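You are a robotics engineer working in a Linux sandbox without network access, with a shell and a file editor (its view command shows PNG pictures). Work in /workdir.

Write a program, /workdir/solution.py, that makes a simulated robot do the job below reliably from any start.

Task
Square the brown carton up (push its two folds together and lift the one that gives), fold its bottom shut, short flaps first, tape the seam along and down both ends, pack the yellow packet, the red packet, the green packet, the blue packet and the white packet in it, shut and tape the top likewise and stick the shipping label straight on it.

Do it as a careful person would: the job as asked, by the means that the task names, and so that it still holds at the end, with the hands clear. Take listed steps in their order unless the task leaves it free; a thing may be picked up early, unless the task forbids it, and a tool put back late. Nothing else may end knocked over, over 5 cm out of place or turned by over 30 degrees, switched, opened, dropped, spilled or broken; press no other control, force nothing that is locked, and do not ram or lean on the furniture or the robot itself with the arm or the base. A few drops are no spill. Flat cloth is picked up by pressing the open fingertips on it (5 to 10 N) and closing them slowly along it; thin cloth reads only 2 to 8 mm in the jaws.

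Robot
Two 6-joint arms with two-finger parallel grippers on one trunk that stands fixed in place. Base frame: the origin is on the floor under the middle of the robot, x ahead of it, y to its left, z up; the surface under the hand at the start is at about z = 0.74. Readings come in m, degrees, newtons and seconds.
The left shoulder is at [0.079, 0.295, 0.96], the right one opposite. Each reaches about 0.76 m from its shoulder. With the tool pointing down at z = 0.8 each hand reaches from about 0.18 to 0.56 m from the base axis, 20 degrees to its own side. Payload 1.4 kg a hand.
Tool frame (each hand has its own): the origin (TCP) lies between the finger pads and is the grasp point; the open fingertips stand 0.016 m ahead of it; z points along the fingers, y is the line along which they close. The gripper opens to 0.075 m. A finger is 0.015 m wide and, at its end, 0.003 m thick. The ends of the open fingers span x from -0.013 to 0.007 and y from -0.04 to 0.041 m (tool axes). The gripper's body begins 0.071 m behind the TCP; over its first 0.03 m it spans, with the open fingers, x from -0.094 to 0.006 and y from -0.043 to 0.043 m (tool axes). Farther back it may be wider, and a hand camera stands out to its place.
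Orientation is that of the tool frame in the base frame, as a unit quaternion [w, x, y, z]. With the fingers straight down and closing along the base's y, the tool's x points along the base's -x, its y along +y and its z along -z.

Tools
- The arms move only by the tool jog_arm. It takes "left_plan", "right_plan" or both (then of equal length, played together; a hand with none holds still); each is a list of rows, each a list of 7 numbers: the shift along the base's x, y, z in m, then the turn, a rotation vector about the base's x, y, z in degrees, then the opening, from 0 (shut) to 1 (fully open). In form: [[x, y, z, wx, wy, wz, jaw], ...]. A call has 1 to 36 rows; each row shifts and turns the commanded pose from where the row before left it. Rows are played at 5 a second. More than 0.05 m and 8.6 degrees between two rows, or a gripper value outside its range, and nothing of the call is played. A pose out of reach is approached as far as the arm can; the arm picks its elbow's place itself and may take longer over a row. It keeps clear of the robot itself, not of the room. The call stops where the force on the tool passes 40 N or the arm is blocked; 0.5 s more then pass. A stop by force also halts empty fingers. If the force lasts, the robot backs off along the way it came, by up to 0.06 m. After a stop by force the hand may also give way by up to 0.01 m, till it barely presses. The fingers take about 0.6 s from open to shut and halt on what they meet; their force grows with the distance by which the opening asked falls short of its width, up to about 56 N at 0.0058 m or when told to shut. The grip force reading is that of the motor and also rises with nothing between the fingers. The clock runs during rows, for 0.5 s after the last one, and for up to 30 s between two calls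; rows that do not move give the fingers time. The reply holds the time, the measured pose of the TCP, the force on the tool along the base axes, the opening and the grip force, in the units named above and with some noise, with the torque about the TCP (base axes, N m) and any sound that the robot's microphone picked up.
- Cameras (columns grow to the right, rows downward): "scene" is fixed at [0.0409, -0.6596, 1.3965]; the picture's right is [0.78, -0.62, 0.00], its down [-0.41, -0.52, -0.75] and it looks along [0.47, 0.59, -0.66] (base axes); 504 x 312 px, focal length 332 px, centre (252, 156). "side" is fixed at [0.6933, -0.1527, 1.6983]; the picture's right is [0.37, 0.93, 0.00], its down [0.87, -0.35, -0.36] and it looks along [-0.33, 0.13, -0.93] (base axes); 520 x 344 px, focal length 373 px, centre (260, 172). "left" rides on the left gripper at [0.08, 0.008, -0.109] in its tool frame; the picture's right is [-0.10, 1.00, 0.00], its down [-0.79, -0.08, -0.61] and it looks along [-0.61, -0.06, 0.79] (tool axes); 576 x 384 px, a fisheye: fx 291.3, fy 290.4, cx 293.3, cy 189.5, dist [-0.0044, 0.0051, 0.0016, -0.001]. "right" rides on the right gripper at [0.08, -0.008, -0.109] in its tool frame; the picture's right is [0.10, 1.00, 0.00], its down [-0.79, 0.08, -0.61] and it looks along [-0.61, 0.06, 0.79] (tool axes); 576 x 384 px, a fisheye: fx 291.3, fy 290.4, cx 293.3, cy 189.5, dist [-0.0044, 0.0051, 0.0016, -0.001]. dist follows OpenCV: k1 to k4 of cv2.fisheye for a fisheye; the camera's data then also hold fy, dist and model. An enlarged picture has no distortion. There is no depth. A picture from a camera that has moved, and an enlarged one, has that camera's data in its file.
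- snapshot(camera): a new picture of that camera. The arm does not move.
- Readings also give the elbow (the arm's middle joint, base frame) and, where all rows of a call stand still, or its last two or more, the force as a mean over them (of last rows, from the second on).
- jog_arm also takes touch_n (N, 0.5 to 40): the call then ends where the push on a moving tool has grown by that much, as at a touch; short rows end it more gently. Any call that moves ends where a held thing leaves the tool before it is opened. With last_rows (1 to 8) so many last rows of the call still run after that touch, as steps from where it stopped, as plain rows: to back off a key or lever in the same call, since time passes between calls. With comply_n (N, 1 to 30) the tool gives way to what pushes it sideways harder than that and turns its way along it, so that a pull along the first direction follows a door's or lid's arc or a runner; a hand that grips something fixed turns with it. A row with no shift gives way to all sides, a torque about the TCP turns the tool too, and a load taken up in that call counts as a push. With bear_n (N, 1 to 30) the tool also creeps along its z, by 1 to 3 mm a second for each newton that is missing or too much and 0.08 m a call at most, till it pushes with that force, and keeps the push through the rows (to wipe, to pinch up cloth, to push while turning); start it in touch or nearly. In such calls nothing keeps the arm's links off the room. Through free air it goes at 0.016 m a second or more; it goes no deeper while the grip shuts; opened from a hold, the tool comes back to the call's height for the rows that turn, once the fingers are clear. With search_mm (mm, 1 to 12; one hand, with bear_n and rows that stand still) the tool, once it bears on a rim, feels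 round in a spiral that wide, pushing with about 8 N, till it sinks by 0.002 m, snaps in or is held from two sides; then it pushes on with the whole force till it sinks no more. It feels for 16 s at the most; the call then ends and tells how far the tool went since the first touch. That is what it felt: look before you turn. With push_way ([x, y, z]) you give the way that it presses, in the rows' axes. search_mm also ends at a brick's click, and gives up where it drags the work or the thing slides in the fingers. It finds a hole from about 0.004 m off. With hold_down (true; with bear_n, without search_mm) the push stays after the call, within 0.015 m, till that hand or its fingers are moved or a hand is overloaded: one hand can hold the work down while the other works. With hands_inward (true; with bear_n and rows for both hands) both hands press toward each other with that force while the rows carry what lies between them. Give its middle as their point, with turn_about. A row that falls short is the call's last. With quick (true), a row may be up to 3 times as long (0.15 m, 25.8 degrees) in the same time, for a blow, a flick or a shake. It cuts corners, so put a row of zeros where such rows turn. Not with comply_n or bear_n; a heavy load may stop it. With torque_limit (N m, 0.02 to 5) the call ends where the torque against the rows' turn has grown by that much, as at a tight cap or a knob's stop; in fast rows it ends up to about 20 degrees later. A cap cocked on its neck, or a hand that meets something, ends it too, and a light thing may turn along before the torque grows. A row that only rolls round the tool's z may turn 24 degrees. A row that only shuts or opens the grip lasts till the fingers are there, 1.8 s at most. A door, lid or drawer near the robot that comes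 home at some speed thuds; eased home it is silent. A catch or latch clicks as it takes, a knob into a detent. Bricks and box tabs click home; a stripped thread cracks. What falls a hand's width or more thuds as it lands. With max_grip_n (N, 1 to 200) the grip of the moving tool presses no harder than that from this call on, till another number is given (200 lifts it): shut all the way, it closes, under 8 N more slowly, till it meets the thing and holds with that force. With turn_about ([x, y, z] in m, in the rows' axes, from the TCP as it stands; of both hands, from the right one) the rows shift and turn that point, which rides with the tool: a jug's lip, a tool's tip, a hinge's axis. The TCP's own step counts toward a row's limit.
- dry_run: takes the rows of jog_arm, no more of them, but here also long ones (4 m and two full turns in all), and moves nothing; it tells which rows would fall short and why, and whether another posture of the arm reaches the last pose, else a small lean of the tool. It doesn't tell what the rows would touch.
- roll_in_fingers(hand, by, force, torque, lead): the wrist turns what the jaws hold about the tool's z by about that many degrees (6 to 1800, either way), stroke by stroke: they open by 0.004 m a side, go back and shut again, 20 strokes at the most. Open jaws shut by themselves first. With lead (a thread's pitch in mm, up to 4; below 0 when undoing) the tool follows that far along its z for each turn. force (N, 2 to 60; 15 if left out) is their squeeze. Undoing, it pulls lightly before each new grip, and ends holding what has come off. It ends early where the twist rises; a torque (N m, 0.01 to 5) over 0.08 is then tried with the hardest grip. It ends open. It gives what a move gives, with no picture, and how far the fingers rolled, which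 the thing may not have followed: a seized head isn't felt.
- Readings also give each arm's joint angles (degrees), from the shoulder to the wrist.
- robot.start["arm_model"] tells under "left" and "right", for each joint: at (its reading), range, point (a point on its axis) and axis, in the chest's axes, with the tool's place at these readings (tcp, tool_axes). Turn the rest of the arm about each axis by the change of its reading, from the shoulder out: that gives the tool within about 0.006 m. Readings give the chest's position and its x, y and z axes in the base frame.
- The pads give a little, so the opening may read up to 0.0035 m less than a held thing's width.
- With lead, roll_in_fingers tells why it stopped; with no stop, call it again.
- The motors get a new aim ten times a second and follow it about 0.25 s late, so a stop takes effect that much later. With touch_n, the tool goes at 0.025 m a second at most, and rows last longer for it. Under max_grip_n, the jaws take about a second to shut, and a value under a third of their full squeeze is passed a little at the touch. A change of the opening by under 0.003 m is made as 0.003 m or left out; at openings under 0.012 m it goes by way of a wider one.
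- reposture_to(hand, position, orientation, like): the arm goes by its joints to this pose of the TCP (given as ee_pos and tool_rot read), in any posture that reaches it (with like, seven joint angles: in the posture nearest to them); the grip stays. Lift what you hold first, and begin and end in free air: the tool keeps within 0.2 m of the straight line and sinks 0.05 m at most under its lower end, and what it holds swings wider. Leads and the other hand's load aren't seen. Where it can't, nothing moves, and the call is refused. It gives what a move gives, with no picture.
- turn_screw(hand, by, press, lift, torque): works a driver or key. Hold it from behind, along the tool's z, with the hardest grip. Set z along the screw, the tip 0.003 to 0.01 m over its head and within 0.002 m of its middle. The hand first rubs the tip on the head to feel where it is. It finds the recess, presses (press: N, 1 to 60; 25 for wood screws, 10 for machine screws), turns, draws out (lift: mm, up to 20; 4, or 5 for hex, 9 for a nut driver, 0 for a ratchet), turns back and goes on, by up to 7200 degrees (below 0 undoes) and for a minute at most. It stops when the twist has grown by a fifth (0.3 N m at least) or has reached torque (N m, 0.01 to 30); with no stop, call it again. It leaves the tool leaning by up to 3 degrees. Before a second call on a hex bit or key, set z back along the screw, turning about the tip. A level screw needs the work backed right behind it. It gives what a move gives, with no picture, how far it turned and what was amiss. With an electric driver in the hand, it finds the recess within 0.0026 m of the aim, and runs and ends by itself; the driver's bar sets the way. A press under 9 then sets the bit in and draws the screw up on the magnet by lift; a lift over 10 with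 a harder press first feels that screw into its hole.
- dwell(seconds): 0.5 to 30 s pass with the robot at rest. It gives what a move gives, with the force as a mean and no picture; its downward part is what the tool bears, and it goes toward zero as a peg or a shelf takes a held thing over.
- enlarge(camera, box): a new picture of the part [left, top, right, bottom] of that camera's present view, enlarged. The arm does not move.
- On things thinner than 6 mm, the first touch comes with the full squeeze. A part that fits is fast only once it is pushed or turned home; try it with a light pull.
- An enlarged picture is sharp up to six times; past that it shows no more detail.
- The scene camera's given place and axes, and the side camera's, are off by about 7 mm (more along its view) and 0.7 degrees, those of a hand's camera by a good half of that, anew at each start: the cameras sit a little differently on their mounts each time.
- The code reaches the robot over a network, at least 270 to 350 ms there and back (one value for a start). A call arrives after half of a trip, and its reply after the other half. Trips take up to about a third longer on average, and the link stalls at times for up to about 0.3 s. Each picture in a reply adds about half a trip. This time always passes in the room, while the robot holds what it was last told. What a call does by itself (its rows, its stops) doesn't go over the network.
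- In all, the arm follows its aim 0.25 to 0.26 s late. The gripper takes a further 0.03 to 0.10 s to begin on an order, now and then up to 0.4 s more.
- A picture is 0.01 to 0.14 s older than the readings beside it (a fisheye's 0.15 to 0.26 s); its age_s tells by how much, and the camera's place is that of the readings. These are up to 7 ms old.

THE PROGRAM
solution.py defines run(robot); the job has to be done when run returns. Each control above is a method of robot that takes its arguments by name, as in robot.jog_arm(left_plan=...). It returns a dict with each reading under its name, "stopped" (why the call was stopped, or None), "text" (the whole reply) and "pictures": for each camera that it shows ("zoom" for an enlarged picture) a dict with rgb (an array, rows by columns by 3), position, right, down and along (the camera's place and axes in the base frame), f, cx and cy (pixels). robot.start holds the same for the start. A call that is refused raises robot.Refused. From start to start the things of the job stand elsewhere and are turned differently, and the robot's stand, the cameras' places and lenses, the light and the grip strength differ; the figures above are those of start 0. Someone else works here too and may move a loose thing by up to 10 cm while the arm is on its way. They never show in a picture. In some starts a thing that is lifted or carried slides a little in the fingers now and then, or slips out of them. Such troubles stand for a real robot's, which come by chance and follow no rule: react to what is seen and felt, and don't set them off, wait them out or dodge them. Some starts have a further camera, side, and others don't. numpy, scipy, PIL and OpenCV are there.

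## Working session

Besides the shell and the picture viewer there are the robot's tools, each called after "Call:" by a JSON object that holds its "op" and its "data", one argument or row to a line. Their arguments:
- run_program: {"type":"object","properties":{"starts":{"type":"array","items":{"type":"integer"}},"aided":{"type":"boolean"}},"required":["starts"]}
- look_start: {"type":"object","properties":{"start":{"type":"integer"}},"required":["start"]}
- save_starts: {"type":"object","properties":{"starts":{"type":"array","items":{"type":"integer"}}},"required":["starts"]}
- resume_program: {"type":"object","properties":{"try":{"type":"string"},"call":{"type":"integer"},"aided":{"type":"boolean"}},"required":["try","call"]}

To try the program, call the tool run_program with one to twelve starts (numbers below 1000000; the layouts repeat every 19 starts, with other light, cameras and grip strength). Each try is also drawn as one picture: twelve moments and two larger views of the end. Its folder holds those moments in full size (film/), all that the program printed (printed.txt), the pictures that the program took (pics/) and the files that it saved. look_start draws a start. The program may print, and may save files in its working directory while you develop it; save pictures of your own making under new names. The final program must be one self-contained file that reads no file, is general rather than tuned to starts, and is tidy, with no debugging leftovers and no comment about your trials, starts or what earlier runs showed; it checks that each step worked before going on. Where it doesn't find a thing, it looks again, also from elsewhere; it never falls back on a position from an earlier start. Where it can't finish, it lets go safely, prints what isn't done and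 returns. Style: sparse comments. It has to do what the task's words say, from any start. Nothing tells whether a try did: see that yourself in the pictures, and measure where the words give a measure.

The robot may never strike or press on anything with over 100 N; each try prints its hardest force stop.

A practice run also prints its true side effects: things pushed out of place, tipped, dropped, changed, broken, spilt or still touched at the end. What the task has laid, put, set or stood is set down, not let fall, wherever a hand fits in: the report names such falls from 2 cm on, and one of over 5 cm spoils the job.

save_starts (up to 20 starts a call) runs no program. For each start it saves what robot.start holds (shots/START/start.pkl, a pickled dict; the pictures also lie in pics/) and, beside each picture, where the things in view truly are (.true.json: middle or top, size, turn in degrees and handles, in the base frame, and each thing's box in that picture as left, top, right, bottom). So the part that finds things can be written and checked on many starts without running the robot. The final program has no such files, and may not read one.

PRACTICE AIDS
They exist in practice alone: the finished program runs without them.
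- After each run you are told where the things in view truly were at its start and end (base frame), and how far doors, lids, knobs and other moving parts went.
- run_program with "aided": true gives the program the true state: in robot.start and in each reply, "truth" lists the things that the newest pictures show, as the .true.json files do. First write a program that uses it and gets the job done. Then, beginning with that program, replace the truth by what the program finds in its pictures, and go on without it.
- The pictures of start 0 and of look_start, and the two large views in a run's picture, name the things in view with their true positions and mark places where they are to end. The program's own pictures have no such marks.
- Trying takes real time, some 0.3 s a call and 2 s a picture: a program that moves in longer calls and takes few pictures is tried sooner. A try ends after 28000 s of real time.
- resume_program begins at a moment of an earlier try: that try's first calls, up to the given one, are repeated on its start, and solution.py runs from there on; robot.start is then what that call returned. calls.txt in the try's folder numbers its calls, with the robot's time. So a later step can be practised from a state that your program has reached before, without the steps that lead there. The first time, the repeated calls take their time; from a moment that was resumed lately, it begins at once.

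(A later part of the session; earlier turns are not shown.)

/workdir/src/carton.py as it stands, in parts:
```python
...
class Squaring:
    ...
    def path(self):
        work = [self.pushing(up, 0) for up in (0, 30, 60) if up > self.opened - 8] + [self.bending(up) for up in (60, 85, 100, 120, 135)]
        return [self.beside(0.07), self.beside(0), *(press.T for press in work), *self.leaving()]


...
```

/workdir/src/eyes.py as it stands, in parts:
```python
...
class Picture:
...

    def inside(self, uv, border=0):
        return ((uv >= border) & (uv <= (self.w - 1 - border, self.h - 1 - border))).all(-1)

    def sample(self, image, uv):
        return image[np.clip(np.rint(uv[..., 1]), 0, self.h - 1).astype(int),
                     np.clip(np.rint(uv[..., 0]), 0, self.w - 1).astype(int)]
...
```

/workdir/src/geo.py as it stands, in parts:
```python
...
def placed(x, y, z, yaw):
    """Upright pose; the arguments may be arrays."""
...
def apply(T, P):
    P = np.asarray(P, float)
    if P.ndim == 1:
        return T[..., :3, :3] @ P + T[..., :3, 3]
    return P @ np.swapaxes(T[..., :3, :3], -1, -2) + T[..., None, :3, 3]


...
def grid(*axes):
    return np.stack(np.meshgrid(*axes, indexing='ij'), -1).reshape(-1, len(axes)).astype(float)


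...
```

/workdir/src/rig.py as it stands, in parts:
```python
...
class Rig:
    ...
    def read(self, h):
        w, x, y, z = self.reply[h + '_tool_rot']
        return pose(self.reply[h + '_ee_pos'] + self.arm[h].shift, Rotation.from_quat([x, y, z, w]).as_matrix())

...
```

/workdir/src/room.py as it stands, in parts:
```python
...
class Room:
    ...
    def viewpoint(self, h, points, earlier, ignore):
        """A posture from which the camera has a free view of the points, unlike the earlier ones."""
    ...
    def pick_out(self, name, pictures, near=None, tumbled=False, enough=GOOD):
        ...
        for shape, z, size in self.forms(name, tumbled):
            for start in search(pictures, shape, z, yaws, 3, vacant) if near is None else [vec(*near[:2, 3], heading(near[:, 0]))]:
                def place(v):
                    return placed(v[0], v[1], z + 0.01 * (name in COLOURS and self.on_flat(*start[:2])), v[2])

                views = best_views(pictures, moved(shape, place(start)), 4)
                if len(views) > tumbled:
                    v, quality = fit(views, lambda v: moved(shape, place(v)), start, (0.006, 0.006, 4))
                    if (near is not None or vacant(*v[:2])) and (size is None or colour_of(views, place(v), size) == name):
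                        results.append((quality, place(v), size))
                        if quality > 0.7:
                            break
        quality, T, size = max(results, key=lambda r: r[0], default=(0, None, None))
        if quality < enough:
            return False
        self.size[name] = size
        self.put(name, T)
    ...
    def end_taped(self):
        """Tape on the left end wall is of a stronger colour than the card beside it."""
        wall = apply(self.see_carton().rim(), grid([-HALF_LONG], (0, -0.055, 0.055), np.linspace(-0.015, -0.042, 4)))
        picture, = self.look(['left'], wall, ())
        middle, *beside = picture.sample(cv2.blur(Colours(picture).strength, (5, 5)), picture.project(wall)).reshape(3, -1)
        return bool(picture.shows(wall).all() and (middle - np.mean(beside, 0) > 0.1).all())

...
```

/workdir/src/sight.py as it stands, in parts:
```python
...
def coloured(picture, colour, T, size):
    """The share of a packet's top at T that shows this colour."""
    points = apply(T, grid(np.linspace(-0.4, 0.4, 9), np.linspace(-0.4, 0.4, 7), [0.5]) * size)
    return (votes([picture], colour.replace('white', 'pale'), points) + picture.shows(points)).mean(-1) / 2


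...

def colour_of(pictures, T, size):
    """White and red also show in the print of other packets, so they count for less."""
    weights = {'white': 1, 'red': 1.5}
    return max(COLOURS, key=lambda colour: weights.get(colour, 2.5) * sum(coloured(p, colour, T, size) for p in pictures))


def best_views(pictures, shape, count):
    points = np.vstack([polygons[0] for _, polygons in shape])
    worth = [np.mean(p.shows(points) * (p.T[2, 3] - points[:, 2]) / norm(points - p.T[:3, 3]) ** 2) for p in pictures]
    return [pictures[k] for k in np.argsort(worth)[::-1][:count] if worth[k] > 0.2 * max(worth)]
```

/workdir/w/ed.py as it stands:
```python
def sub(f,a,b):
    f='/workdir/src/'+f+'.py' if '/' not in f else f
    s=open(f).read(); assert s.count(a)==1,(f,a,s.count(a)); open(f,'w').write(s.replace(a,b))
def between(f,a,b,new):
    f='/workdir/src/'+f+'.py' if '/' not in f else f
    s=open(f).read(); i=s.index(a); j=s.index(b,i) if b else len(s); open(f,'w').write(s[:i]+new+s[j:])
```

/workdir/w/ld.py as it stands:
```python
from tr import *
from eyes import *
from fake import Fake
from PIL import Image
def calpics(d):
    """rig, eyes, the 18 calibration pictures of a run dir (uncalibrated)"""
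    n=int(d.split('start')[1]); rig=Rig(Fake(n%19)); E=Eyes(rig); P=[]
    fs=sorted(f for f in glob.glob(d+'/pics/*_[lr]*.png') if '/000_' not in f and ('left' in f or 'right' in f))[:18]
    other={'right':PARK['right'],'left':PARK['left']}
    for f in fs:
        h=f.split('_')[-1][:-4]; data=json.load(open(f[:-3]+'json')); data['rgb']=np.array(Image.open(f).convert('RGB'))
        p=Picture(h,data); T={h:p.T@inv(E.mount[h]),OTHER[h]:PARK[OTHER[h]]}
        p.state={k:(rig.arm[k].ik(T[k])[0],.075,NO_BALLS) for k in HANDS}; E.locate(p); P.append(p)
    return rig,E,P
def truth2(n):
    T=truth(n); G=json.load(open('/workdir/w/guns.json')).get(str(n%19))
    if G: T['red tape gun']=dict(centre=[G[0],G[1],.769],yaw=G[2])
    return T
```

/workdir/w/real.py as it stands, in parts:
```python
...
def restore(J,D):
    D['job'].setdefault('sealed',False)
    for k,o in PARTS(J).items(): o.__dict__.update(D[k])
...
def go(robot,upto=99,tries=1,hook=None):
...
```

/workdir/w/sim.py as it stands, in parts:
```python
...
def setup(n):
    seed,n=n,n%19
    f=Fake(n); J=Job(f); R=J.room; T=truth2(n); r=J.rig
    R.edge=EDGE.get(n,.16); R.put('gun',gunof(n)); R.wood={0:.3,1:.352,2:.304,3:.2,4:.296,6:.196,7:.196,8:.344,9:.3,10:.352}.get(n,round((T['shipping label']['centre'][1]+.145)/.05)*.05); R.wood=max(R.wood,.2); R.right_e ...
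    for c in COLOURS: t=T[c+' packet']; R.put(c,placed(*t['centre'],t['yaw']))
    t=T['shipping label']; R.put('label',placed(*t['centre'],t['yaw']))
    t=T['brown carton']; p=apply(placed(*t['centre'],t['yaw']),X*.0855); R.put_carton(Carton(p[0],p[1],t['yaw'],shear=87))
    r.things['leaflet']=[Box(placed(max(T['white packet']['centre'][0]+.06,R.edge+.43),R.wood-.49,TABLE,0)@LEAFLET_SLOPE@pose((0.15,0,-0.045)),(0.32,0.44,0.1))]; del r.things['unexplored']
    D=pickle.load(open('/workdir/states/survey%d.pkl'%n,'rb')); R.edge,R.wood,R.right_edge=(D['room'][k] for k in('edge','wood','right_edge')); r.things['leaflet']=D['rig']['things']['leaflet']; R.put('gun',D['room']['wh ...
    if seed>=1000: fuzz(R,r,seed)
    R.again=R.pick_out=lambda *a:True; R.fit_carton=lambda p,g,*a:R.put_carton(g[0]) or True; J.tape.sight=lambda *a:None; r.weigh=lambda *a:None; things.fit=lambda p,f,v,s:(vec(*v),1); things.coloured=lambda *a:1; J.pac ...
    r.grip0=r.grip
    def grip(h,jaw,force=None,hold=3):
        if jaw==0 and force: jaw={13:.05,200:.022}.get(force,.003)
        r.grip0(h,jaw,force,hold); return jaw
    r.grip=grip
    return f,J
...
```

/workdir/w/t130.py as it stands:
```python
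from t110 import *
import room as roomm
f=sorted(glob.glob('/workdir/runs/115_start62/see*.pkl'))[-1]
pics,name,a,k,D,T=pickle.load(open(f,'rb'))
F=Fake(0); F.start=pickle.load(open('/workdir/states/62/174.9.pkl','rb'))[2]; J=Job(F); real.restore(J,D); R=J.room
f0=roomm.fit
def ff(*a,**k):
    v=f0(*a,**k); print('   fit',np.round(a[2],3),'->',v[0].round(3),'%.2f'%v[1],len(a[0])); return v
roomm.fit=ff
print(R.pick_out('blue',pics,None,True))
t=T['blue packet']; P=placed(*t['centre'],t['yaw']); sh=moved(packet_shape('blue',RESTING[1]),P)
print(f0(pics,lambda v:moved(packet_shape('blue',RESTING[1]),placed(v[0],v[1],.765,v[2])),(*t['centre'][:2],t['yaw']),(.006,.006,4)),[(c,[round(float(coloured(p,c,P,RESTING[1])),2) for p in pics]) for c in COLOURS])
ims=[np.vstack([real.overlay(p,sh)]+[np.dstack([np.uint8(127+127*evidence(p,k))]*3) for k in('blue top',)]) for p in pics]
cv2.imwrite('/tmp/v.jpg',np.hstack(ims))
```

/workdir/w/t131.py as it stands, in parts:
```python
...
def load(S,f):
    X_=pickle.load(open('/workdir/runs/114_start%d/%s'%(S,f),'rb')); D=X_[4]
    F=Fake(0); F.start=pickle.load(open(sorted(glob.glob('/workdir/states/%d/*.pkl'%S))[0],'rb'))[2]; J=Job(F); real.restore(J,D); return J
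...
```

```bash
cd /workdir/w; python3 - <<'E'
s=open('/workdir/src/eyes.py').read().replace('self.c\n\n\n\n    def inside','self.c\n\n    def inside'); open('/workdir/src/eyes.py','w').write(s)
E
cat > t134.py <<'E'
from t131 import *
W={'white':1,'red':1.5}; worst={}
for f in sorted(glob.glob('/workdir/runs/114_*/see*.pkl')):
    pics,name,a,k,D,T=pickle.load(open(f,'rb'))
    if name not in COLOURS or name+' packet' not in T: continue
    t=T[name+' packet']
    if t.get('tilt'): continue
    P=placed(*t['centre'],t['yaw']); s={c:W.get(c,2.5)*np.mean([coloured(p,c,P,PACKET) for p in pics]) for c in COLOURS}
    o=max((c for c in COLOURS if c!=name),key=s.get); worst.setdefault(name,[]).append((round(s[name]/max(s[o],.01),1),o))
for c in worst: print(c,len(worst[c]),sorted(worst[c])[:3])
J=load(72,'see523.pkl'); R=J.room
for f in sorted(glob.glob('/workdir/runs/114_start*/fit*.pkl')):
    X_=pickle.load(open(f,'rb')); c=X_[4]['room']['carton']
    if c.near<80: continue
    real.restore(J,X_[4]); R.see_carton=lambda:c
    wall=apply(c.rim(),grid([-HALF_LONG],(0,-.055,.055),np.linspace(-.015,-.042,4)))
    q=R.viewpoint('left',wall,[],()); eye=apply(inv(c.rim()),(J.rig.arm['left'].fk(q)@R.eyes.mount['left'])[:3,3])
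    out=[]
    for p in X_[0]:
        e=apply(inv(c.rim()),p.T[:3,3])
        if e[0]<-.17: R.look=lambda *a:[p]; out.append((e.round(2).tolist(),R.end_taped()))
    print(f[18:],c.far>80,'eye',eye.round(2),out)
E
python3 t134.py 2>&1 | cut -c1-200 | head -50
```

```text
green 34 [(np.float32(2.8), 'white'), (np.float32(5.1), 'white'), (np.float32(5.3), 'white')]
white 36 [(np.float32(1.1), 'red'), (np.float32(1.3), 'red'), (np.float32(1.3), 'red')]
yellow 32 [(np.float32(2.8), 'red'), (np.float32(4.3), 'red'), (np.float32(4.4), 'red')]
red 21 [(np.float32(2.3), 'white'), (np.float32(2.6), 'white'), (np.float32(3.7), 'white')]
blue 24 [(np.float32(2.0), 'white'), (np.float32(2.0), 'white'), (np.float32(2.1), 'white')]
start57/fit326.pkl False eye [-0.33  0.07  0.23] [([-0.27, 0.0, 0.21], False)]
start57/fit897.pkl False eye [-0.33  0.14  0.2 ] [([-0.21, 0.19, 0.2], False)]
start58/fit297.pkl False eye [-0.33  0.02  0.17] [([-0.27, -0.0, 0.22], False)]
start58/fit805.pkl False eye [-0.34 -0.    0.19] [([-0.27, -0.04, 0.19], False)]
start59/fit329.pkl False eye [-0.33  0.01  0.2 ] [([-0.3, -0.06, 0.23], False)]
start59/fit771.pkl False eye [-0.35 -0.01  0.17] [([-0.28, -0.06, 0.21], False)]
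start60/fit361.pkl False eye [-0.33  0.    0.16] [([-0.27, -0.05, 0.18], False)]
start60/fit817.pkl False eye [-0.2   0.12  0.2 ] []
start62/fit386.pkl False eye [-0.33  0.13  0.18] [([-0.26, 0.02, 0.17], False)]
start63/fit391.pkl False eye [-0.34  0.03  0.19] [([-0.23, -0.02, 0.22], False)]
start63/fit827.pkl False eye [-0.33  0.01  0.16] [([-0.26, -0.03, 0.23], False)]
start63/fit924.pkl False eye [-0.32  0.03  0.15] [([-0.24, -0.04, 0.18], False)]
start64/fit300.pkl False eye [-0.33  0.08  0.19] [([-0.21, 0.15, 0.21], False)]
start65/fit1041.pkl True eye [-0.34  0.01  0.2 ] [([-0.25, -0.02, 0.2], False)]
start65/fit284.pkl False eye [-0.24  0.15  0.15] [([-0.25, 0.18, 0.21], False)]
start65/fit390.pkl True eye [-0.19 -0.02  0.21] []
start65/fit810.pkl False eye [-0.34 -0.04  0.25] [([-0.28, -0.02, 0.27], False)]
start66/fit285.pkl False eye [-0.36  0.05  0.2 ] [([-0.28, 0.05, 0.27], False)]
start66/fit709.pkl False eye [-0.35 -0.03  0.16] [([-0.26, -0.03, 0.21], False)]
start68/fit296.pkl False eye [-0.34  0.04  0.22] [([-0.23, -0.0, 0.23], False)]
start68/fit778.pkl False eye [-0.36  0.05  0.19] [([-0.25, 0.13, 0.22], False)]
start72/fit362.pkl False eye [-0.33  0.01  0.21] [([-0.33, 0.08, 0.24], False)]
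start72/fit851.pkl False eye [-0.35  0.07  0.19] [([-0.27, 0.04, 0.2], False)]
start73/fit359.pkl False eye [-0.33  0.01  0.17] [([-0.26, -0.02, 0.22], False)]
start73/fit900.pkl False eye [-0.34  0.07  0.17] [([-0.22, 0.15, 0.2], False)]
```

```bash
cd /workdir/w; (python3 sim.py 0 1 2 3 4 5 6 7 8 9 > /tmp/s1.txt 2>&1 &  python3 sim.py 10 11 12 13 14 15 16 17 18 > /tmp/s2.txt 2>&1; wait); cat /tmp/s1.txt /tmp/s2.txt | cut -c1-330
```

```text
0 retry taping the bottom : the tape does not take ['seal:82', 'tape:411']
0 retry taping the bottom : the tape does not take ['seal:82', 'tape:411']
0 FAIL taping the bottom : the tape does not take ['seal:82', 'tape:411']
0 e0.16 w0.30 | lG lW | | | | t [244] cpu 12
1 retry taping the bottom : the tape does not take ['seal:82', 'tape:411']
1 retry taping the bottom : the tape does not take ['seal:82', 'tape:411']
1 FAIL taping the bottom : the tape does not take ['seal:82', 'tape:411']
1 e0.16 w0.35 | | | slide(0.41 -0.18 -80) | | t [227] cpu 10
2 retry taping the bottom : the tape does not take ['seal:82', 'tape:411']
2 retry taping the bottom : the tape does not take ['seal:82', 'tape:411']
2 FAIL taping the bottom : the tape does not take ['seal:82', 'tape:411']
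2 e0.22 w0.30 | lG rW lW | | slide(0.41 -0.18 -80) | | t [305] cpu 13
3 retry taping the bottom : the tape does not take ['seal:82', 'tape:411']
3 retry taping the bottom : the tape does not take ['seal:82', 'tape:411']
3 FAIL taping the bottom : the tape does not take ['seal:82', 'tape:411']
3 e0.27 w0.20 | lY lG rW lW | | | | t [292] cpu 14
4 retry taping the bottom : the tape does not take ['seal:82', 'tape:411']
4 retry taping the bottom : the tape does not take ['seal:82', 'tape:411']
4 FAIL taping the bottom : the tape does not take ['seal:82', 'tape:411']
4 e0.31 w0.30 | lY rW lW | | | | t [284] cpu 13
5 retry taping the bottom : the tape does not take ['seal:82', 'tape:411']
5 retry taping the bottom : the tape does not take ['seal:82', 'tape:411']
5 FAIL taping the bottom : the tape does not take ['seal:82', 'tape:411']
5 e0.26 w0.20 | lY lG rW lW | | | | t [300] cpu 14
6 retry taping the bottom : the tape does not take ['seal:82', 'tape:411']
6 retry taping the bottom : the tape does not take ['seal:82', 'tape:411']
6 FAIL taping the bottom : the tape does not take ['seal:82', 'tape:411']
6 e0.21 w0.20 | lY lG rW lW | | slide(0.47 -0.28 -80) | | t [311] cpu 15
7 retry taping the bottom : the tape does not take ['seal:82', 'tape:411']
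7 retry taping the bottom : the tape does not take ['seal:82', 'tape:411']
7 FAIL taping the bottom : the tape does not take ['seal:82', 'tape:411']
7 e0.16 w0.20 | lW | drag(0.33 -0.26 -94) | slide(0.36 -0.28 -90) | | t [283] cpu 12
8 retry taping the bottom : the tape does not take ['seal:82', 'tape:411']
8 retry taping the bottom : the tape does not take ['seal:82', 'tape:411']
8 FAIL taping the bottom : the tape does not take ['seal:82', 'tape:411']
8 e0.16 w0.34 | lW | | slide(0.41 -0.18 -80) | | t [248] cpu 11
9 retry taping the bottom : the tape does not take ['seal:82', 'tape:411']
9 retry taping the bottom : the tape does not take ['seal:82', 'tape:411']
9 FAIL taping the bottom : the tape does not take ['seal:82', 'tape:411']
9 e0.16 w0.30 | lW | | slide(0.39 -0.22 -80) | | t [244] cpu 10
10 retry taping the bottom : the tape does not take ['seal:82', 'tape:411']
10 retry taping the bottom : the tape does not take ['seal:82', 'tape:411']
10 FAIL taping the bottom : the tape does not take ['seal:82', 'tape:411']
10 e0.26 w0.35 | lY rW lW | | | | t [270] cpu 13
11 retry taping the bottom : the tape does not take ['seal:82', 'tape:411']
11 retry taping the bottom : the tape does not take ['seal:82', 'tape:411']
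11 FAIL taping the bottom : the tape does not take ['seal:82', 'tape:411']
11 e0.21 w0.30 | lY rW lW | | | | t [276] cpu 12
12 retry taping the bottom : the tape does not take ['seal:82', 'tape:411']
12 retry taping the bottom : the tape does not take ['seal:82', 'tape:411']
12 FAIL taping the bottom : the tape does not take ['seal:82', 'tape:411']
12 e0.16 w0.30 | | | slide(0.39 -0.22 -80) | | t [225] cpu 13
13 retry taping the bottom : the tape does not take ['seal:82', 'tape:411']
13 retry taping the bottom : the tape does not take ['seal:82', 'tape:411']
13 FAIL taping the bottom : the tape does not take ['seal:82', 'tape:411']
13 e0.16 w0.25 | lG rW lW | | slide(0.36 -0.24 -90) | | t [300] cpu 20
14 retry taping the bottom : the tape does not take ['seal:82', 'tape:411']
14 retry taping the bottom : the tape does not take ['seal:82', 'tape:411']
14 FAIL taping the bottom : the tape does not take ['seal:82', 'tape:411']
14 e0.21 w0.25 | lG rW lW | | slide(0.36 -0.24 -90) | | t [296] cpu 18
15 retry taping the bottom : the tape does not take ['seal:82', 'tape:411']
15 retry taping the bottom : the tape does not take ['seal:82', 'tape:411']
15 FAIL taping the bottom : the tape does not take ['seal:82', 'tape:411']
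15 e0.16 w0.15 | lY lG lW | | slide(0.36 -0.28 -90) | | t [300] cpu 18
16 retry taping the bottom : the tape does not take ['seal:82', 'tape:411']
16 retry taping the bottom : the tape does not take ['seal:82', 'tape:411']
16 FAIL taping the bottom : the tape does not take ['seal:82', 'tape:411']
16 e0.16 w0.25 | lW | drag(0.38 -0.20 -65) | slide(0.39 -0.22 -80) | | t [253] cpu 15
17 retry taping the bottom : the tape does not take ['seal:82', 'tape:411']
17 retry taping the bottom : the tape does not take ['seal:82', 'tape:411']
17 FAIL taping the bottom : the tape does not take ['seal:82', 'tape:411']
17 e0.22 w0.36 | lG lW | | slide(0.41 -0.18 -80) | | t [274] cpu 13
18 retry taping the bottom : the tape does not take ['seal:82', 'tape:411']
18 retry taping the bottom : the tape does not take ['seal:82', 'tape:411']
18 FAIL taping the bottom : the tape does not take ['seal:82', 'tape:411']
18 e0.32 w0.15 | lY lG rW lW | drag(0.47 -0.28 -90) | | | t [312] cpu 12
```

```bash
cd /workdir/w; cat > /tmp/e.py <<'E'
from ed import *
between('sight','def colour_of(','def best_views','''def has_colour(pictures, colour, T, size):
    """White and red also show in the print of the other packets, most of all on their sides."""
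    def score(c):
        weight = 2.5 if c not in ('white', 'red') else float(c == colour or size is PACKET)
        return weight * sum(coloured(p, c, T, size) for p in pictures)

    return max(COLOURS, key=score) == colour


''')
sub('room',"colour_of(views, place(v), size) == name","has_colour(views, name, place(v), size)")
sub('/workdir/w/sim.py',"sk(*a,**k)+'rip rip snap'","sk(*a,**k)+('snap' if a[0]=='cut' else 'rip rip')")
E
PYTHONPATH=. python3 /tmp/e.py; grep -n colour_of ../src/*.py; python3 t130.py | tail -2 | cut -c1-100;  (python3 sim.py 0 1 2 3 4 5 6 7 8 9 > /tmp/s1.txt 2>&1 &  python3 sim.py 10 11 12 13 14 15 16 17 18 > /tmp/s2.txt 2>&1; wait); cat /tmp/s1.txt /tmp/s2.txt | cut -c1-330
```

```text
True
(array([  0.3965,   0.12  , -85.0436]), 0.7008811235427856) [('yellow', [0.0, 0.0, 0.0]), ('red', [0
0 e0.16 w0.30 | lG lW | | | | | slide(0.42 -0.18 -75) | | rY | lR rR | lG rG | lB rB | lW rW | | | | | | t [979] cpu 27
1 e0.16 w0.35 | | | slide(0.41 -0.18 -80) | | | slide(0.41 -0.18 -75) | | lY rY | lR rR | lG rG | lB rB | lW rW | | | | | | t [999] cpu 25
2 e0.22 w0.30 | lG rW lW | | slide(0.41 -0.18 -80) | | | slide(0.42 -0.18 -75) | | lY rY | lR rR | lG rG | lB rB | lW rW | | | | | | t [1071] cpu 28
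3 retry packing the yellow packet : there was no place to hand the yellow packet over ['pack:86', 'pack:204', 'make_room:237']
3 e0.27 w0.20 | lY lG rW lW | | | | | slide(0.42 -0.18 -75) | | lG lY rY | rR | lG rG | lB rB | lW rW | | | | | | t [1073] cpu 28
4 e0.31 w0.30 | lY rW lW | | | | | slide(0.42 -0.18 -75) | | lY rY | lR rR | lG rG | lB rB | lW rW | | | | | | t [1037] cpu 25
5 e0.26 w0.20 | lY lG rW lW | | | | | slide(0.42 -0.18 -75) | | rY | rR | lG rG | lB rB | lW rW | | | | | | t [1014] cpu 24
6 e0.21 w0.20 | lY lG rW lW | | slide(0.47 -0.28 -80) | | | slide(0.42 -0.18 -75) | | lY rY | rR | lG rG | lB rB | lW rW | | | | | | t [1043] cpu 27
7 e0.16 w0.20 | lW | drag(0.33 -0.26 -94) | slide(0.36 -0.28 -90) | | | slide(0.39 -0.18 -75) | | lY rY | rR | rG | lB rB | lW rW | tape it 8 slide(0.42 -0.16 -45) | | slide(0.35 -0.24 -40) | | | t [1023] cpu 35
8 e0.16 w0.34 | lW | | slide(0.41 -0.18 -80) | | | slide(0.42 -0.18 -75) | | rY | lR rR | lG rG | lB rB | lW rW | | | | | | t [970] cpu 24
9 e0.16 w0.30 | lW | | slide(0.39 -0.22 -80) | | | slide(0.42 -0.18 -75) | | rY | lR rR | lG rG | lB rB | lW rW | | | | | | t [974] cpu 24
10 e0.26 w0.35 | lY rW lW | | | | | slide(0.42 -0.16 -75) | | rY | lR rR | lG rG | lB rB | lW rW | | | | | | t [1022] cpu 24
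11 e0.21 w0.30 | lY rW lW | | | | | slide(0.42 -0.18 -75) | | lY rY | lR rR | lG rG | lB rB | lW rW | | | | | | t [1040] cpu 27
12 e0.16 w0.30 | | | slide(0.39 -0.22 -80) | | | slide(0.42 -0.18 -75) | | lY rY | lR rR | lG rG | lB rB | lW rW | | | | | | t [984] cpu 28
13 e0.16 w0.25 | lG rW lW | | slide(0.36 -0.24 -90) | | | slide(0.42 -0.18 -75) | | lY rY | lR rR | rG | lB rB | lW rW | | | | | | t [1036] cpu 33
14 e0.21 w0.25 | lG rW lW | | slide(0.36 -0.24 -90) | | | slide(0.42 -0.18 -75) | | lY rY | rR | lG rG | lB rB | lW rW | | | | | | t [1022] cpu 31
15 e0.16 w0.15 | lY lG lW | | slide(0.36 -0.28 -90) | | | slide(0.42 -0.18 -70) | | lY rY | lR rR | lG rG | lB rB | lW rW | | | slide(0.39 -0.26 -40) | | | t [1075] cpu 42
16 e0.16 w0.25 | lW | drag(0.38 -0.20 -65) | slide(0.39 -0.22 -80) | | | slide(0.42 -0.18 -75) | | lY rY | lR rR | lG rG | lB rB | lW rW | | | | | | t [997] cpu 31
17 e0.22 w0.36 | lG lW | | slide(0.41 -0.18 -80) | | | slide(0.42 -0.16 -75) | | rY | lR rR | lG rG | lB rB | lW rW | | | | | | t [1011] cpu 25
18 e0.32 w0.15 | lY lG rW lW | drag(0.47 -0.28 -90) | | | | slide(0.42 -0.18 -75) | | rY | lR rR | lG rG | lB rB | lW rW | | | | | | t [1044] cpu 23
```

```bash
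cd /workdir; cat w/stub.py
sed -i 's/^    go(robot.*/    go(robot, upto=2, tries=8, hook=lambda r,J: chatty(r,J,False))/' solution.py; cat solution.py
```

```text
import sys; sys.path.insert(0,'/workdir/w')
from real import *
def hook(r,J):
    w=J.rig.weigh
    def weigh(h,T): w(h,T); print('   weight %.2f'%J.rig.load[h].weight)
    J.rig.weigh=weigh
def run(robot): go(robot,18,4,hook)
import sys; sys.path.insert(0,'/workdir/w')
from real import *
def run(robot):
    r,J,k=begin(robot); rig,room,P=J.rig,J.room,J.packets
    D=pickle.load(open('/workdir/runs/114_start62/see651.pkl','rb'))[4]; restore(J,D)
    rig.call('dwell',seconds=.5); rig.jaw['left']=0; rig.sent['left']=rig.read('left'); rig.unsure['left']=True
    J.let_go()
    pics=room.look(['left']*3,circle(room.where['blue'][:3,3],.12,8),ignore=['blue'])
    print(room.pick_out('blue',pics,None,True))
```

```bash
cd /workdir; cat > solution.py <<'E'
import sys; sys.path.insert(0,'/workdir/w')
from real import *
def hook(r,J):
    m=J.rig.move
    def move(h,*a,**k):
        m(h,*a,**k)
        if sys._getframe(1).f_code.co_name=='pick': print('     lag',((J.rig.read(h)-J.rig.sent[h])[:3,3]*1000).round(1))
    J.rig.move=move
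def run(robot): go(robot,2,4,hook)
E
```

```text
(no output)
```

Call:
{"op": "run_program", "data": {
  "starts": [62,60,72],
  "aided": true
}}

```text
start 62: the program ran to its end; ended at 419 s after 302 calls; force stops 0; side effects: none; picture: runs/116_start62/film.png
truly, at the start (base frame, m): brown carton middle [0.415, -0.193, 0.742], turned -93.0 degrees; yellow packet middle [0.315, 0.009, 0.757], turned 111.0 degrees; brown carton inside top [0.371, -0.191, 0.828], turned -93.0 degrees; red packet middle [0.354, 0.14, 0.757], turned 165.0 degrees; green packet middle [0.471, 0.009, 0.757], turned 63.0 degrees; blue packet middle [0.453, 0.129, 0.757], turned -85.0 degrees; white packet middle [0.639, -0.169, 0.757], turned -111.0 degrees; shipping label middle [0.706, 0.071, 0.815], turned -119.0 degrees; brown carton left bottom flap middle [0.327, -0.153, 0.749], turned to 0.0 degrees (shut 90.0, open 0.0); brown carton front bottom flap middle [0.321, -0.188, 0.742], turned to 0.0 degrees (shut 90.0, open 0.0); brown carton left wall middle [0.417, -0.158, 0.749], turned to 2.0 degrees (shut 90.0, open 0.0); brown carton left top flap middle [0.507, -0.163, 0.749], turned to 0.0 degrees (shut 90.0, open 0.0); brown carton back bottom flap middle [0.312, -0.357, 0.752], turned to 0.0 degrees (shut 90.0, open 0.0); brown carton front top flap middle [0.509, -0.199, 0.742], turned to 0.0 degrees (shut 90.0, open 0.0); black pommel middle [0.543, 0.398, 0.754], turned 180.0 degrees; guide bush middle [0.543, 0.46, 0.749], turned -90.0 degrees
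truly, at the end (base frame, m): yellow packet middle [0.324, 0.051, 0.757], turned 180.0 degrees; brown carton inside top [0.371, -0.191, 0.828], turned -93.0 degrees; red packet middle [0.354, 0.14, 0.757], turned 165.0 degrees; green packet middle [0.426, 0.225, 0.757], turned -160.0 degrees; blue packet middle [0.453, 0.129, 0.757], turned -85.0 degrees; white packet middle [0.299, 0.247, 0.757], turned 80.0 degrees; shipping label middle [0.706, 0.071, 0.815], turned -119.0 degrees; brown carton right bottom flap middle [0.314, -0.393, 0.745], turned to -0.0 degrees (shut 90.0, open 0.0); brown carton back bottom flap middle [0.312, -0.357, 0.752], turned to 0.0 degrees (shut 90.0, open 0.0); brown carton back wall middle [0.405, -0.363, 0.752], turned to 178.0 degrees (shut 90.0, open 0.0); black pommel middle [0.543, 0.398, 0.754], turned 180.0 degrees; guide bush middle [0.543, 0.46, 0.749], turned -90.0 degrees; brown carton back top flap middle [0.499, -0.368, 0.752], turned to 0.0 degrees (shut 90.0, open 0.0); red tape gun middle [0.507, -0.602, 0.769], turned 28.0 degrees; black pommel middle [0.623, 0.398, 0.754], turned 180.0 degrees; brown carton front bottom flap middle [0.321, -0.188, 0.742], turned to 0.0 degrees (shut 90.0, open 0.0)
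truly, parts that move: brown carton left bottom flap turns from 90 (shut) to 0 (open) degrees: 0 at the start, 0 to 0.3 on the way, 0.3 at the end; brown carton front bottom flap turns from 90 (shut) to 0 (open) degrees: 0 at the start, 0 to 0 on the way, 0 at the end; brown carton left wall turns from 90 (shut) to 0 (open) degrees: 2 at the start, 2 to 2 on the way, 2 at the end; brown carton left top flap turns from 90 (shut) to 0 (open) degrees: 0 at the start, 0 to 0 on the way, 0 at the end; brown carton back bottom flap turns from 90 (shut) to 0 (open) degrees: 0 at the start, 0 to 0 on the way, 0 at the end; brown carton front top flap turns from 90 (shut) to 0 (open) degrees: 0 at the start, 0 to 0 on the way, -0 at the end; brown carton right bottom flap turns from 90 (shut) to 0 (open) degrees: -0 at the start, -0 to -0 on the way, -0 at the end; brown carton back wall turns from 90 (shut) to 0 (open) degrees: 178 at the start, 178 to 178 on the way, 178 at the end

start 60: the program ran to its end; ended at 409 s after 292 calls; force stops 0; side effects: none; picture: runs/116_start60/film.png
truly, at the start (base frame, m): yellow packet middle [0.308, 0.021, 0.757], turned -112.0 degrees; brown carton inside top [0.41, -0.18, 0.828], turned -90.0 degrees; red packet middle [0.329, 0.141, 0.757], turned -51.0 degrees; green packet middle [0.418, -0.001, 0.757], turned 178.0 degrees; blue packet middle [0.511, 0.062, 0.757], turned -84.0 degrees; white packet middle [0.648, -0.167, 0.757], turned -111.0 degrees; shipping label middle [0.65, 0.065, 0.815], turned -90.0 degrees; brown carton left bottom flap middle [0.365, -0.145, 0.749], turned to 0.0 degrees (shut 90.0, open 0.0); brown carton front bottom flap middle [0.361, -0.18, 0.742], turned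 to 0.0 degrees (shut 90.0, open 0.0); brown carton left wall middle [0.455, -0.145, 0.749], turned to 2.0 degrees (shut 90.0, open 0.0); brown carton back bottom flap middle [0.361, -0.35, 0.752], turned to 0.0 degrees (shut 90.0, open 0.0); brown carton back wall middle [0.455, -0.35, 0.752], turned to 178.0 degrees (shut 90.0, open 0.0); brown carton left top flap middle [0.545, -0.145, 0.749], turned to 0.0 degrees (shut 90.0, open 0.0); brown carton front top flap middle [0.549, -0.18, 0.742], turned to 0.0 degrees (shut 90.0, open 0.0); brown carton back top flap middle [0.549, -0.35, 0.752], turned to 0.0 degrees (shut 90.0, open 0.0); black pommel middle [0.543, 0.398, 0.754], turned 180.0 degrees
truly, at the end (base frame, m): brown carton middle [0.455, -0.18, 0.742], turned -90.0 degrees; yellow packet middle [0.427, 0.101, 0.757], turned -100.0 degrees; brown carton inside top [0.41, -0.18, 0.828], turned -90.0 degrees; red packet middle [0.329, 0.141, 0.757], turned -51.0 degrees; green packet middle [0.454, 0.199, 0.757], turned -179.0 degrees; blue packet middle [0.511, 0.062, 0.757], turned -84.0 degrees; white packet middle [0.332, 0.25, 0.757], turned 1.0 degrees; shipping label middle [0.65, 0.065, 0.815], turned -90.0 degrees; black pommel middle [0.543, 0.398, 0.754], turned 180.0 degrees; brown carton back bottom flap middle [0.361, -0.35, 0.752], turned to 0.0 degrees (shut 90.0, open 0.0); guide bush middle [0.543, 0.46, 0.749], turned -90.0 degrees; brown carton back wall middle [0.455, -0.35, 0.752], turned to 178.0 degrees (shut 90.0, open 0.0); black pommel middle [0.623, 0.398, 0.754], turned 180.0 degrees; red tape gun middle [0.476, -0.594, 0.769], turned 24.0 degrees; plunger middle [0.543, 0.53, 0.786], turned -90.0 degrees; guide bush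 middle [0.623, 0.46, 0.749], turned -90.0 degrees
truly, parts that move: brown carton left bottom flap turns from 90 (shut) to 0 (open) degrees: 0 at the start, 0 to 0.4 on the way, 0.3 at the end; brown carton front bottom flap turns from 90 (shut) to 0 (open) degrees: 0 at the start, 0 to 0 on the way, -0 at the end; brown carton left wall turns from 90 (shut) to 0 (open) degrees: 2 at the start, 2 to 2 on the way, 2 at the end; brown carton back bottom flap turns from 90 (shut) to 0 (open) degrees: 0 at the start, 0 to 0 on the way, 0 at the end; brown carton back wall turns from 90 (shut) to 0 (open) degrees: 178 at the start, 178 to 178 on the way, 178 at the end; brown carton left top flap turns from 90 (shut) to 0 (open) degrees: 0 at the start, 0 to 0 on the way, 0 at the end; brown carton front top flap turns from 90 (shut) to 0 (open) degrees: 0 at the start, 0 to 0 on the way, -0 at the end; brown carton back top flap turns from 90 (shut) to 0 (open) degrees: 0 at the start, 0 to 0 on the way, 0 at the end

start 72: the program ran to its end; ended at 355 s after 236 calls; force stops 0; side effects: none; picture: runs/116_start72/film.png
truly, at the start (base frame, m): brown carton middle [0.329, -0.232, 0.742], turned -90.0 degrees; yellow packet middle [0.262, -0.025, 0.757], turned -30.0 degrees; brown carton inside top [0.284, -0.232, 0.828], turned -90.0 degrees; red packet middle [0.251, 0.091, 0.757], turned 23.0 degrees; green packet middle [0.4, -0.004, 0.757], turned 168.0 degrees; blue packet middle [0.362, 0.136, 0.757], turned -102.0 degrees; white packet middle [0.517, -0.177, 0.757], turned 84.0 degrees; shipping label middle [0.577, 0.002, 0.815], turned -72.0 degrees; brown carton left wall middle [0.328, -0.197, 0.749], turned to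 2.0 degrees (shut 90.0, open 0.0); brown carton left bottom flap middle [0.239, -0.197, 0.749], turned to 0.0 degrees (shut 90.0, open 0.0); brown carton left top flap middle [0.418, -0.196, 0.749], turned to 0.0 degrees (shut 90.0, open 0.0); brown carton front bottom flap middle [0.235, -0.232, 0.742], turned to 0.0 degrees (shut 90.0, open 0.0); brown carton front top flap middle [0.423, -0.231, 0.742], turned to 0.0 degrees (shut 90.0, open 0.0); guide bush middle [0.443, 0.41, 0.749], turned -90.0 degrees; plunger middle [0.443, 0.48, 0.786], turned -90.0 degrees; black pommel middle [0.443, 0.348, 0.754], turned 180.0 degrees
truly, at the end (base frame, m): brown carton middle [0.329, -0.232, 0.742], turned -90.0 degrees; yellow packet middle [0.255, 0.201, 0.757], turned -79.0 degrees; brown carton inside top [0.284, -0.232, 0.828], turned -90.0 degrees; red packet middle [0.251, 0.091, 0.757], turned 23.0 degrees; green packet middle [0.43, 0.073, 0.757], turned -140.0 degrees; blue packet middle [0.362, 0.136, 0.757], turned -102.0 degrees; white packet middle [0.498, 0.155, 0.757], turned 138.0 degrees; shipping label middle [0.577, 0.002, 0.815], turned -72.0 degrees; black pommel middle [0.443, 0.348, 0.754], turned 180.0 degrees; black pommel middle [0.523, 0.348, 0.754], turned 180.0 degrees; label feeder middle [0.602, 0.01, 0.777], turned -72.0 degrees; black pommel middle [0.603, 0.348, 0.754], turned 180.0 degrees; guide bush middle [0.443, 0.41, 0.749], turned -90.0 degrees; guide bush middle [0.523, 0.41, 0.749], turned -90.0 degrees; brown carton back bottom flap middle [0.236, -0.402, 0.752], turned to 0.0 degrees (shut 90.0, open 0.0); brown carton back wall middle [0.33, -0.402, 0.752], turned to 178.0 degrees (shut 90.0, open 0.0)
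truly, parts that move: brown carton left wall turns from 90 (shut) to 0 (open) degrees: 2 at the start, 2 to 2 on the way, 2 at the end; brown carton left bottom flap turns from 90 (shut) to 0 (open) degrees: 0 at the start, 0 to 0 on the way, 0 at the end; brown carton left top flap turns from 90 (shut) to 0 (open) degrees: 0 at the start, 0 to 0 on the way, 0 at the end; brown carton front bottom flap turns from 90 (shut) to 0 (open) degrees: 0 at the start, 0 to 0 on the way, 0 at the end; brown carton front top flap turns from 90 (shut) to 0 (open) degrees: 0 at the start, 0 to 0 on the way, 0 at the end; brown carton back bottom flap turns from 90 (shut) to 0 (open) degrees: 0 at the start, 0 to 0 on the way, 0 at the end; brown carton back wall turns from 90 (shut) to 0 (open) degrees: 178 at the start, 178 to 178 on the way, 178 at the end; brown carton back top flap turns from 90 (shut) to 0 (open) degrees: 0 at the start, 0 to 0 on the way, 0 at the end
```

```bash
cd /workdir; for s in 62 60 72; do echo "-- $s"; awk '/== step 2/,0' runs/116_start$s/log.txt | cut -c1-170; done
```

```text
-- 62
== step 2 making room call 141 t200
  #151 see yellow True [0.318 0.006] err[ 3 -3  0] dyaw0.0
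  #160 see yellow True [0.318 0.005] err[ 3 -4  0] dyaw-0.1
     lag [-1.6  0.4  2.5]
     lag [-2.2  0.   3. ]
     lag [-1.9  0.   3.5]
     lag [ 0.8 -2.3 -3.2]
   likeness 0.70 ('left', 'yellow') [0. 0. 8.]
  #188 see green True [0.471 0.008] err[ 0 -1  0] dyaw-0.0
  #197 see green True [0.473 0.007] err[ 2 -2  0] dyaw0.5
     lag [-1.3 -0.2  3.6]
     lag [-1.4 -0.3  3.1]
     lag [-1.   0.2  3.3]
     lag [ 1.6 -2.6 -3.4]
   likeness 0.95 ('left', 'green') [0. 0. 8.]
  #226 see white True [ 0.639 -0.173] err[ 0 -4  0] dyaw1.2
  #229 see white False  
  #235 see white True [ 0.639 -0.172] err[ 0 -3  0] dyaw0.8
     lag [-2.3 -0.3  2.3]
     lag [-3.2  0.3  1.8]
     lag [-3.1  0.6  1.8]
     lag [ 0.1 -1.6 -6.9]
   likeness 0.49 ('right', 'white') [0. 0. 5.]
  #265 see white True [ 0.354 -0.15 ] err[ 2 -3  0] dyaw0.5 tilt2
  #274 see white True [ 0.352 -0.152] err[ 0 -5  0] dyaw0.3 tilt2
     lag [-0.9  1.6  3. ]
     lag [-2.1  1.7  2.6]
     lag [-2.3  1.7  2.1]
     lag [-0.3 -0.9 -3.4]
   likeness 0.79 ('left', 'white') [0. 0. 8.]
== step 3 end call 302 t419
-- 60
== step 2 making room call 155 t213
  #165 see yellow True [0.312 0.019] err[ 4 -2  0] dyaw0.2
  #174 see yellow True [0.312 0.019] err[ 4 -2  0] dyaw0.2
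     lag [-1.8 -0.1  1.6]
     lag [-1.6 -0.3  1. ]
     lag [-2.   0.   0.9]
     lag [ 0.4 -2.1 -4. ]
   likeness 0.96 ('left', 'yellow') [0. 0. 8.]
  #202 see green True [ 0.418 -0.001] err[0 0 0] dyaw-0.1
  #205 see green True [ 0.418 -0.   ] err[0 1 0] dyaw-0.6
     lag [-0.1  0.5  3. ]
     lag [-1.1  0.3  2.5]
     lag [-1.3  1.   1.7]
     lag [ 1.3 -0.8 -4.2]
   likeness 0.92 ('left', 'green') [0. 0. 8.]
  #222 see white True [ 0.649 -0.171] err[ 1 -4  0] dyaw1.6
  #225 see white False  
  #237 see white True [ 0.649 -0.171] err[ 1 -4  0] dyaw0.4
     lag [-2.4 -1.2 -0.2]
     lag [-1.8 -1.   1. ]
     lag [-2.3 -0.8  0.6]
     lag [ 1.5 -0.5 -4.9]
   likeness 0.54 ('right', 'white') [0. 0. 8.]
  #261 see white True [ 0.381 -0.126] err[2 0 0] dyaw-0.5 tilt2
  #270 see white True [ 0.381 -0.126] err[2 0 0] dyaw0.3 tilt2
     lag [-2.3  2.5  3. ]
     lag [-1.2  1.8  3.1]
     lag [-0.8  2.1  3.2]
     lag [-0.   0.1 -4.7]
   likeness 0.89 ('left', 'white') [0. 0. 8.]
== step 3 end call 292 t409
-- 72
== step 2 making room call 145 t218
  #149 see yellow True [ 0.265 -0.026] err[ 3 -1  0] dyaw-0.3
  #152 see yellow True [ 0.266 -0.025] err[4 0 0] dyaw0.1
     lag [-0.2 -0.7  1.9]
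     lag [-0.3 -1.1  1.6]
     lag [-0.3 -0.8  2.3]
     lag [ 1.2 -1.5 -3.3]
   likeness 0.77 ('left', 'yellow') [0. 0. 8.]
  #174 see green True [ 0.402 -0.004] err[2 0 0] dyaw-1.2
  #177 see green True [ 0.402 -0.005] err[ 2 -1  0] dyaw-1.1
     lag [-0.1  2.   1.8]
     lag [-0.1  1.   1.5]
     lag [-0.3  0.8  2.2]
     lag [ 0.7  0.7 -5.2]
   likeness 0.95 ('left', 'green') [0. 0. 8.]
  #199 see white True [ 0.517 -0.178] err[ 0 -1  0] dyaw0.1
  #208 see white True [ 0.517 -0.181] err[ 0 -4  0] dyaw1.6
     lag [-2.6 -0.5  2.5]
     lag [-2.8  1.2  0.4]
     lag [-1.6  0.1  2.5]
     lag [-1.8  3.7 -7.8]
   likeness 0.82 ('left', 'white') [24.  0.  8.]
== step 3 end call 236 t355
```

```bash
cd /workdir; grep -n -A32 '^class Eyes' src/eyes.py
```

```text
75:class Eyes:
76-    """Takes pictures with the hand cameras and gives them the places from which they were truly taken."""
77-
78-    def __init__(self, rig):
79-        self.rig = rig
80-        self.drawn = {h: inv(rig.read(h)) @ Picture(h, rig.reply['pictures'][h]).T for h in HANDS}
81-        self.mount = dict(self.drawn)
82-        self.grey = {h: None for h in HANDS}
83-        self.bare = {h: Picture(h, rig.reply['pictures'][h]) for h in HANDS}
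84-        for h, picture in self.bare.items():
85-            picture.state = {h: (rig.arm[h].zeroed, STROKE, NO_BALLS)}
86-            self.locate(picture)
87-            picture.T = pose()
88-
89-    def take(self, h, hide_loads=True):
90-        rig = self.rig
91-        for _ in range(4):
92-            rig.call('dwell', seconds=0.5)
93-            picture, read = Picture(h, rig.call('snapshot', camera=h)['pictures'][h]), {k: rig.read(k) for k in HANDS}
94-            read[h] = shifted(picture.T @ inv(self.drawn[h]), rig.arm[h].shift)
95-            if angle(read[h], rig.read(h)) < 0.25 and norm((read[h] - rig.read(h))[:3, 3]) < 0.001:
96-                break
97-        picture.state = {k: (rig.arm[k].ik(read[k])[0], rig.opening(k), rig.load[k].balls if hide_loads else NO_BALLS) for k in HANDS}
98-        self.locate(picture)
99-        return picture
100-
101-    def locate(self, picture):
102-        groups, n = [], len(FINGER_BALLS)
103-        for h, (q, opening, load) in picture.state.items():
104-            arm, own = self.rig.arm[h], picture.name == h
105-            if own:
106-                picture.T = arm.fk(arm.true(q)) @ self.mount[h]
107-            B = arm.balls(arm.true(q), np.vstack([hand_balls(opening), load])) + (0, 0, 0, 0.003 if own else 0.008)
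```

```bash
cd /workdir/w; python3 build.py; cd ..; wc solution.py; head -32 solution.py; python3 -m pyflakes solution.py 2>&1 | head; python3 -c "
import ast,sys
t=ast.parse(open('solution.py').read())
print([ (n.lineno) for n in ast.walk(t) if isinstance(n,ast.While)])
import solution"; grep -n 'print(\|open(\|#' solution.py | grep -v -- '-----' | cut -c1-170; rm -rf src_117; cp -r src src_117; cp solution.py fallback.py; df -h /workdir | tail -1
```

```text
2549 lines; unused: ['run']
undefined: []
long lines: []
  2548  15303 125541 solution.py
"""Squares up a flat carton, tapes its bottom, packs five packets, tapes its top and labels it."""
import itertools
import math
import re
from contextlib import suppress
from dataclasses import dataclass, replace

import cv2
import numpy as np
from scipy.optimize import minimize
from scipy.sparse.csgraph import dijkstra
from scipy.spatial.transform import Rotation

X, Y, Z = np.eye(3)
HANDS = ('left', 'right')
SIDE = {'left': -1, 'right': 1}
OTHER = {'left': 'right', 'right': 'left'}
TABLE = 0.74


class Trouble(Exception):
    """A step did not go as it should."""


def require(condition, otherwise):
    if not condition:
        raise Trouble(otherwise)


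# ---------------------------------------------------------------- geometry

def vec(*a):
python3.13: No module named pyflakes
[530]
1415:# In the carton's frame x runs along the seam to the right, y away from the robot.
1562:    def push_open(self, ways):
1603:                self.push_open(ways)
1878:SLOTS = {  # along and across the carton, roll; the pitch of the tool and where it holds the packet
2122:STROKES = {  # the roller along the seam and above the rim, the gun's lean, the forces on the end wall and on the top
2400:            print(f'The label lies {askew:.0f} degrees askew.')
2537:                print(f'{what}: {trouble}')
2546:            print('Not done:', ', '.join(what for what, *_ in steps[k:]))
/dev/vda        252G   11G   71G  13% /
```

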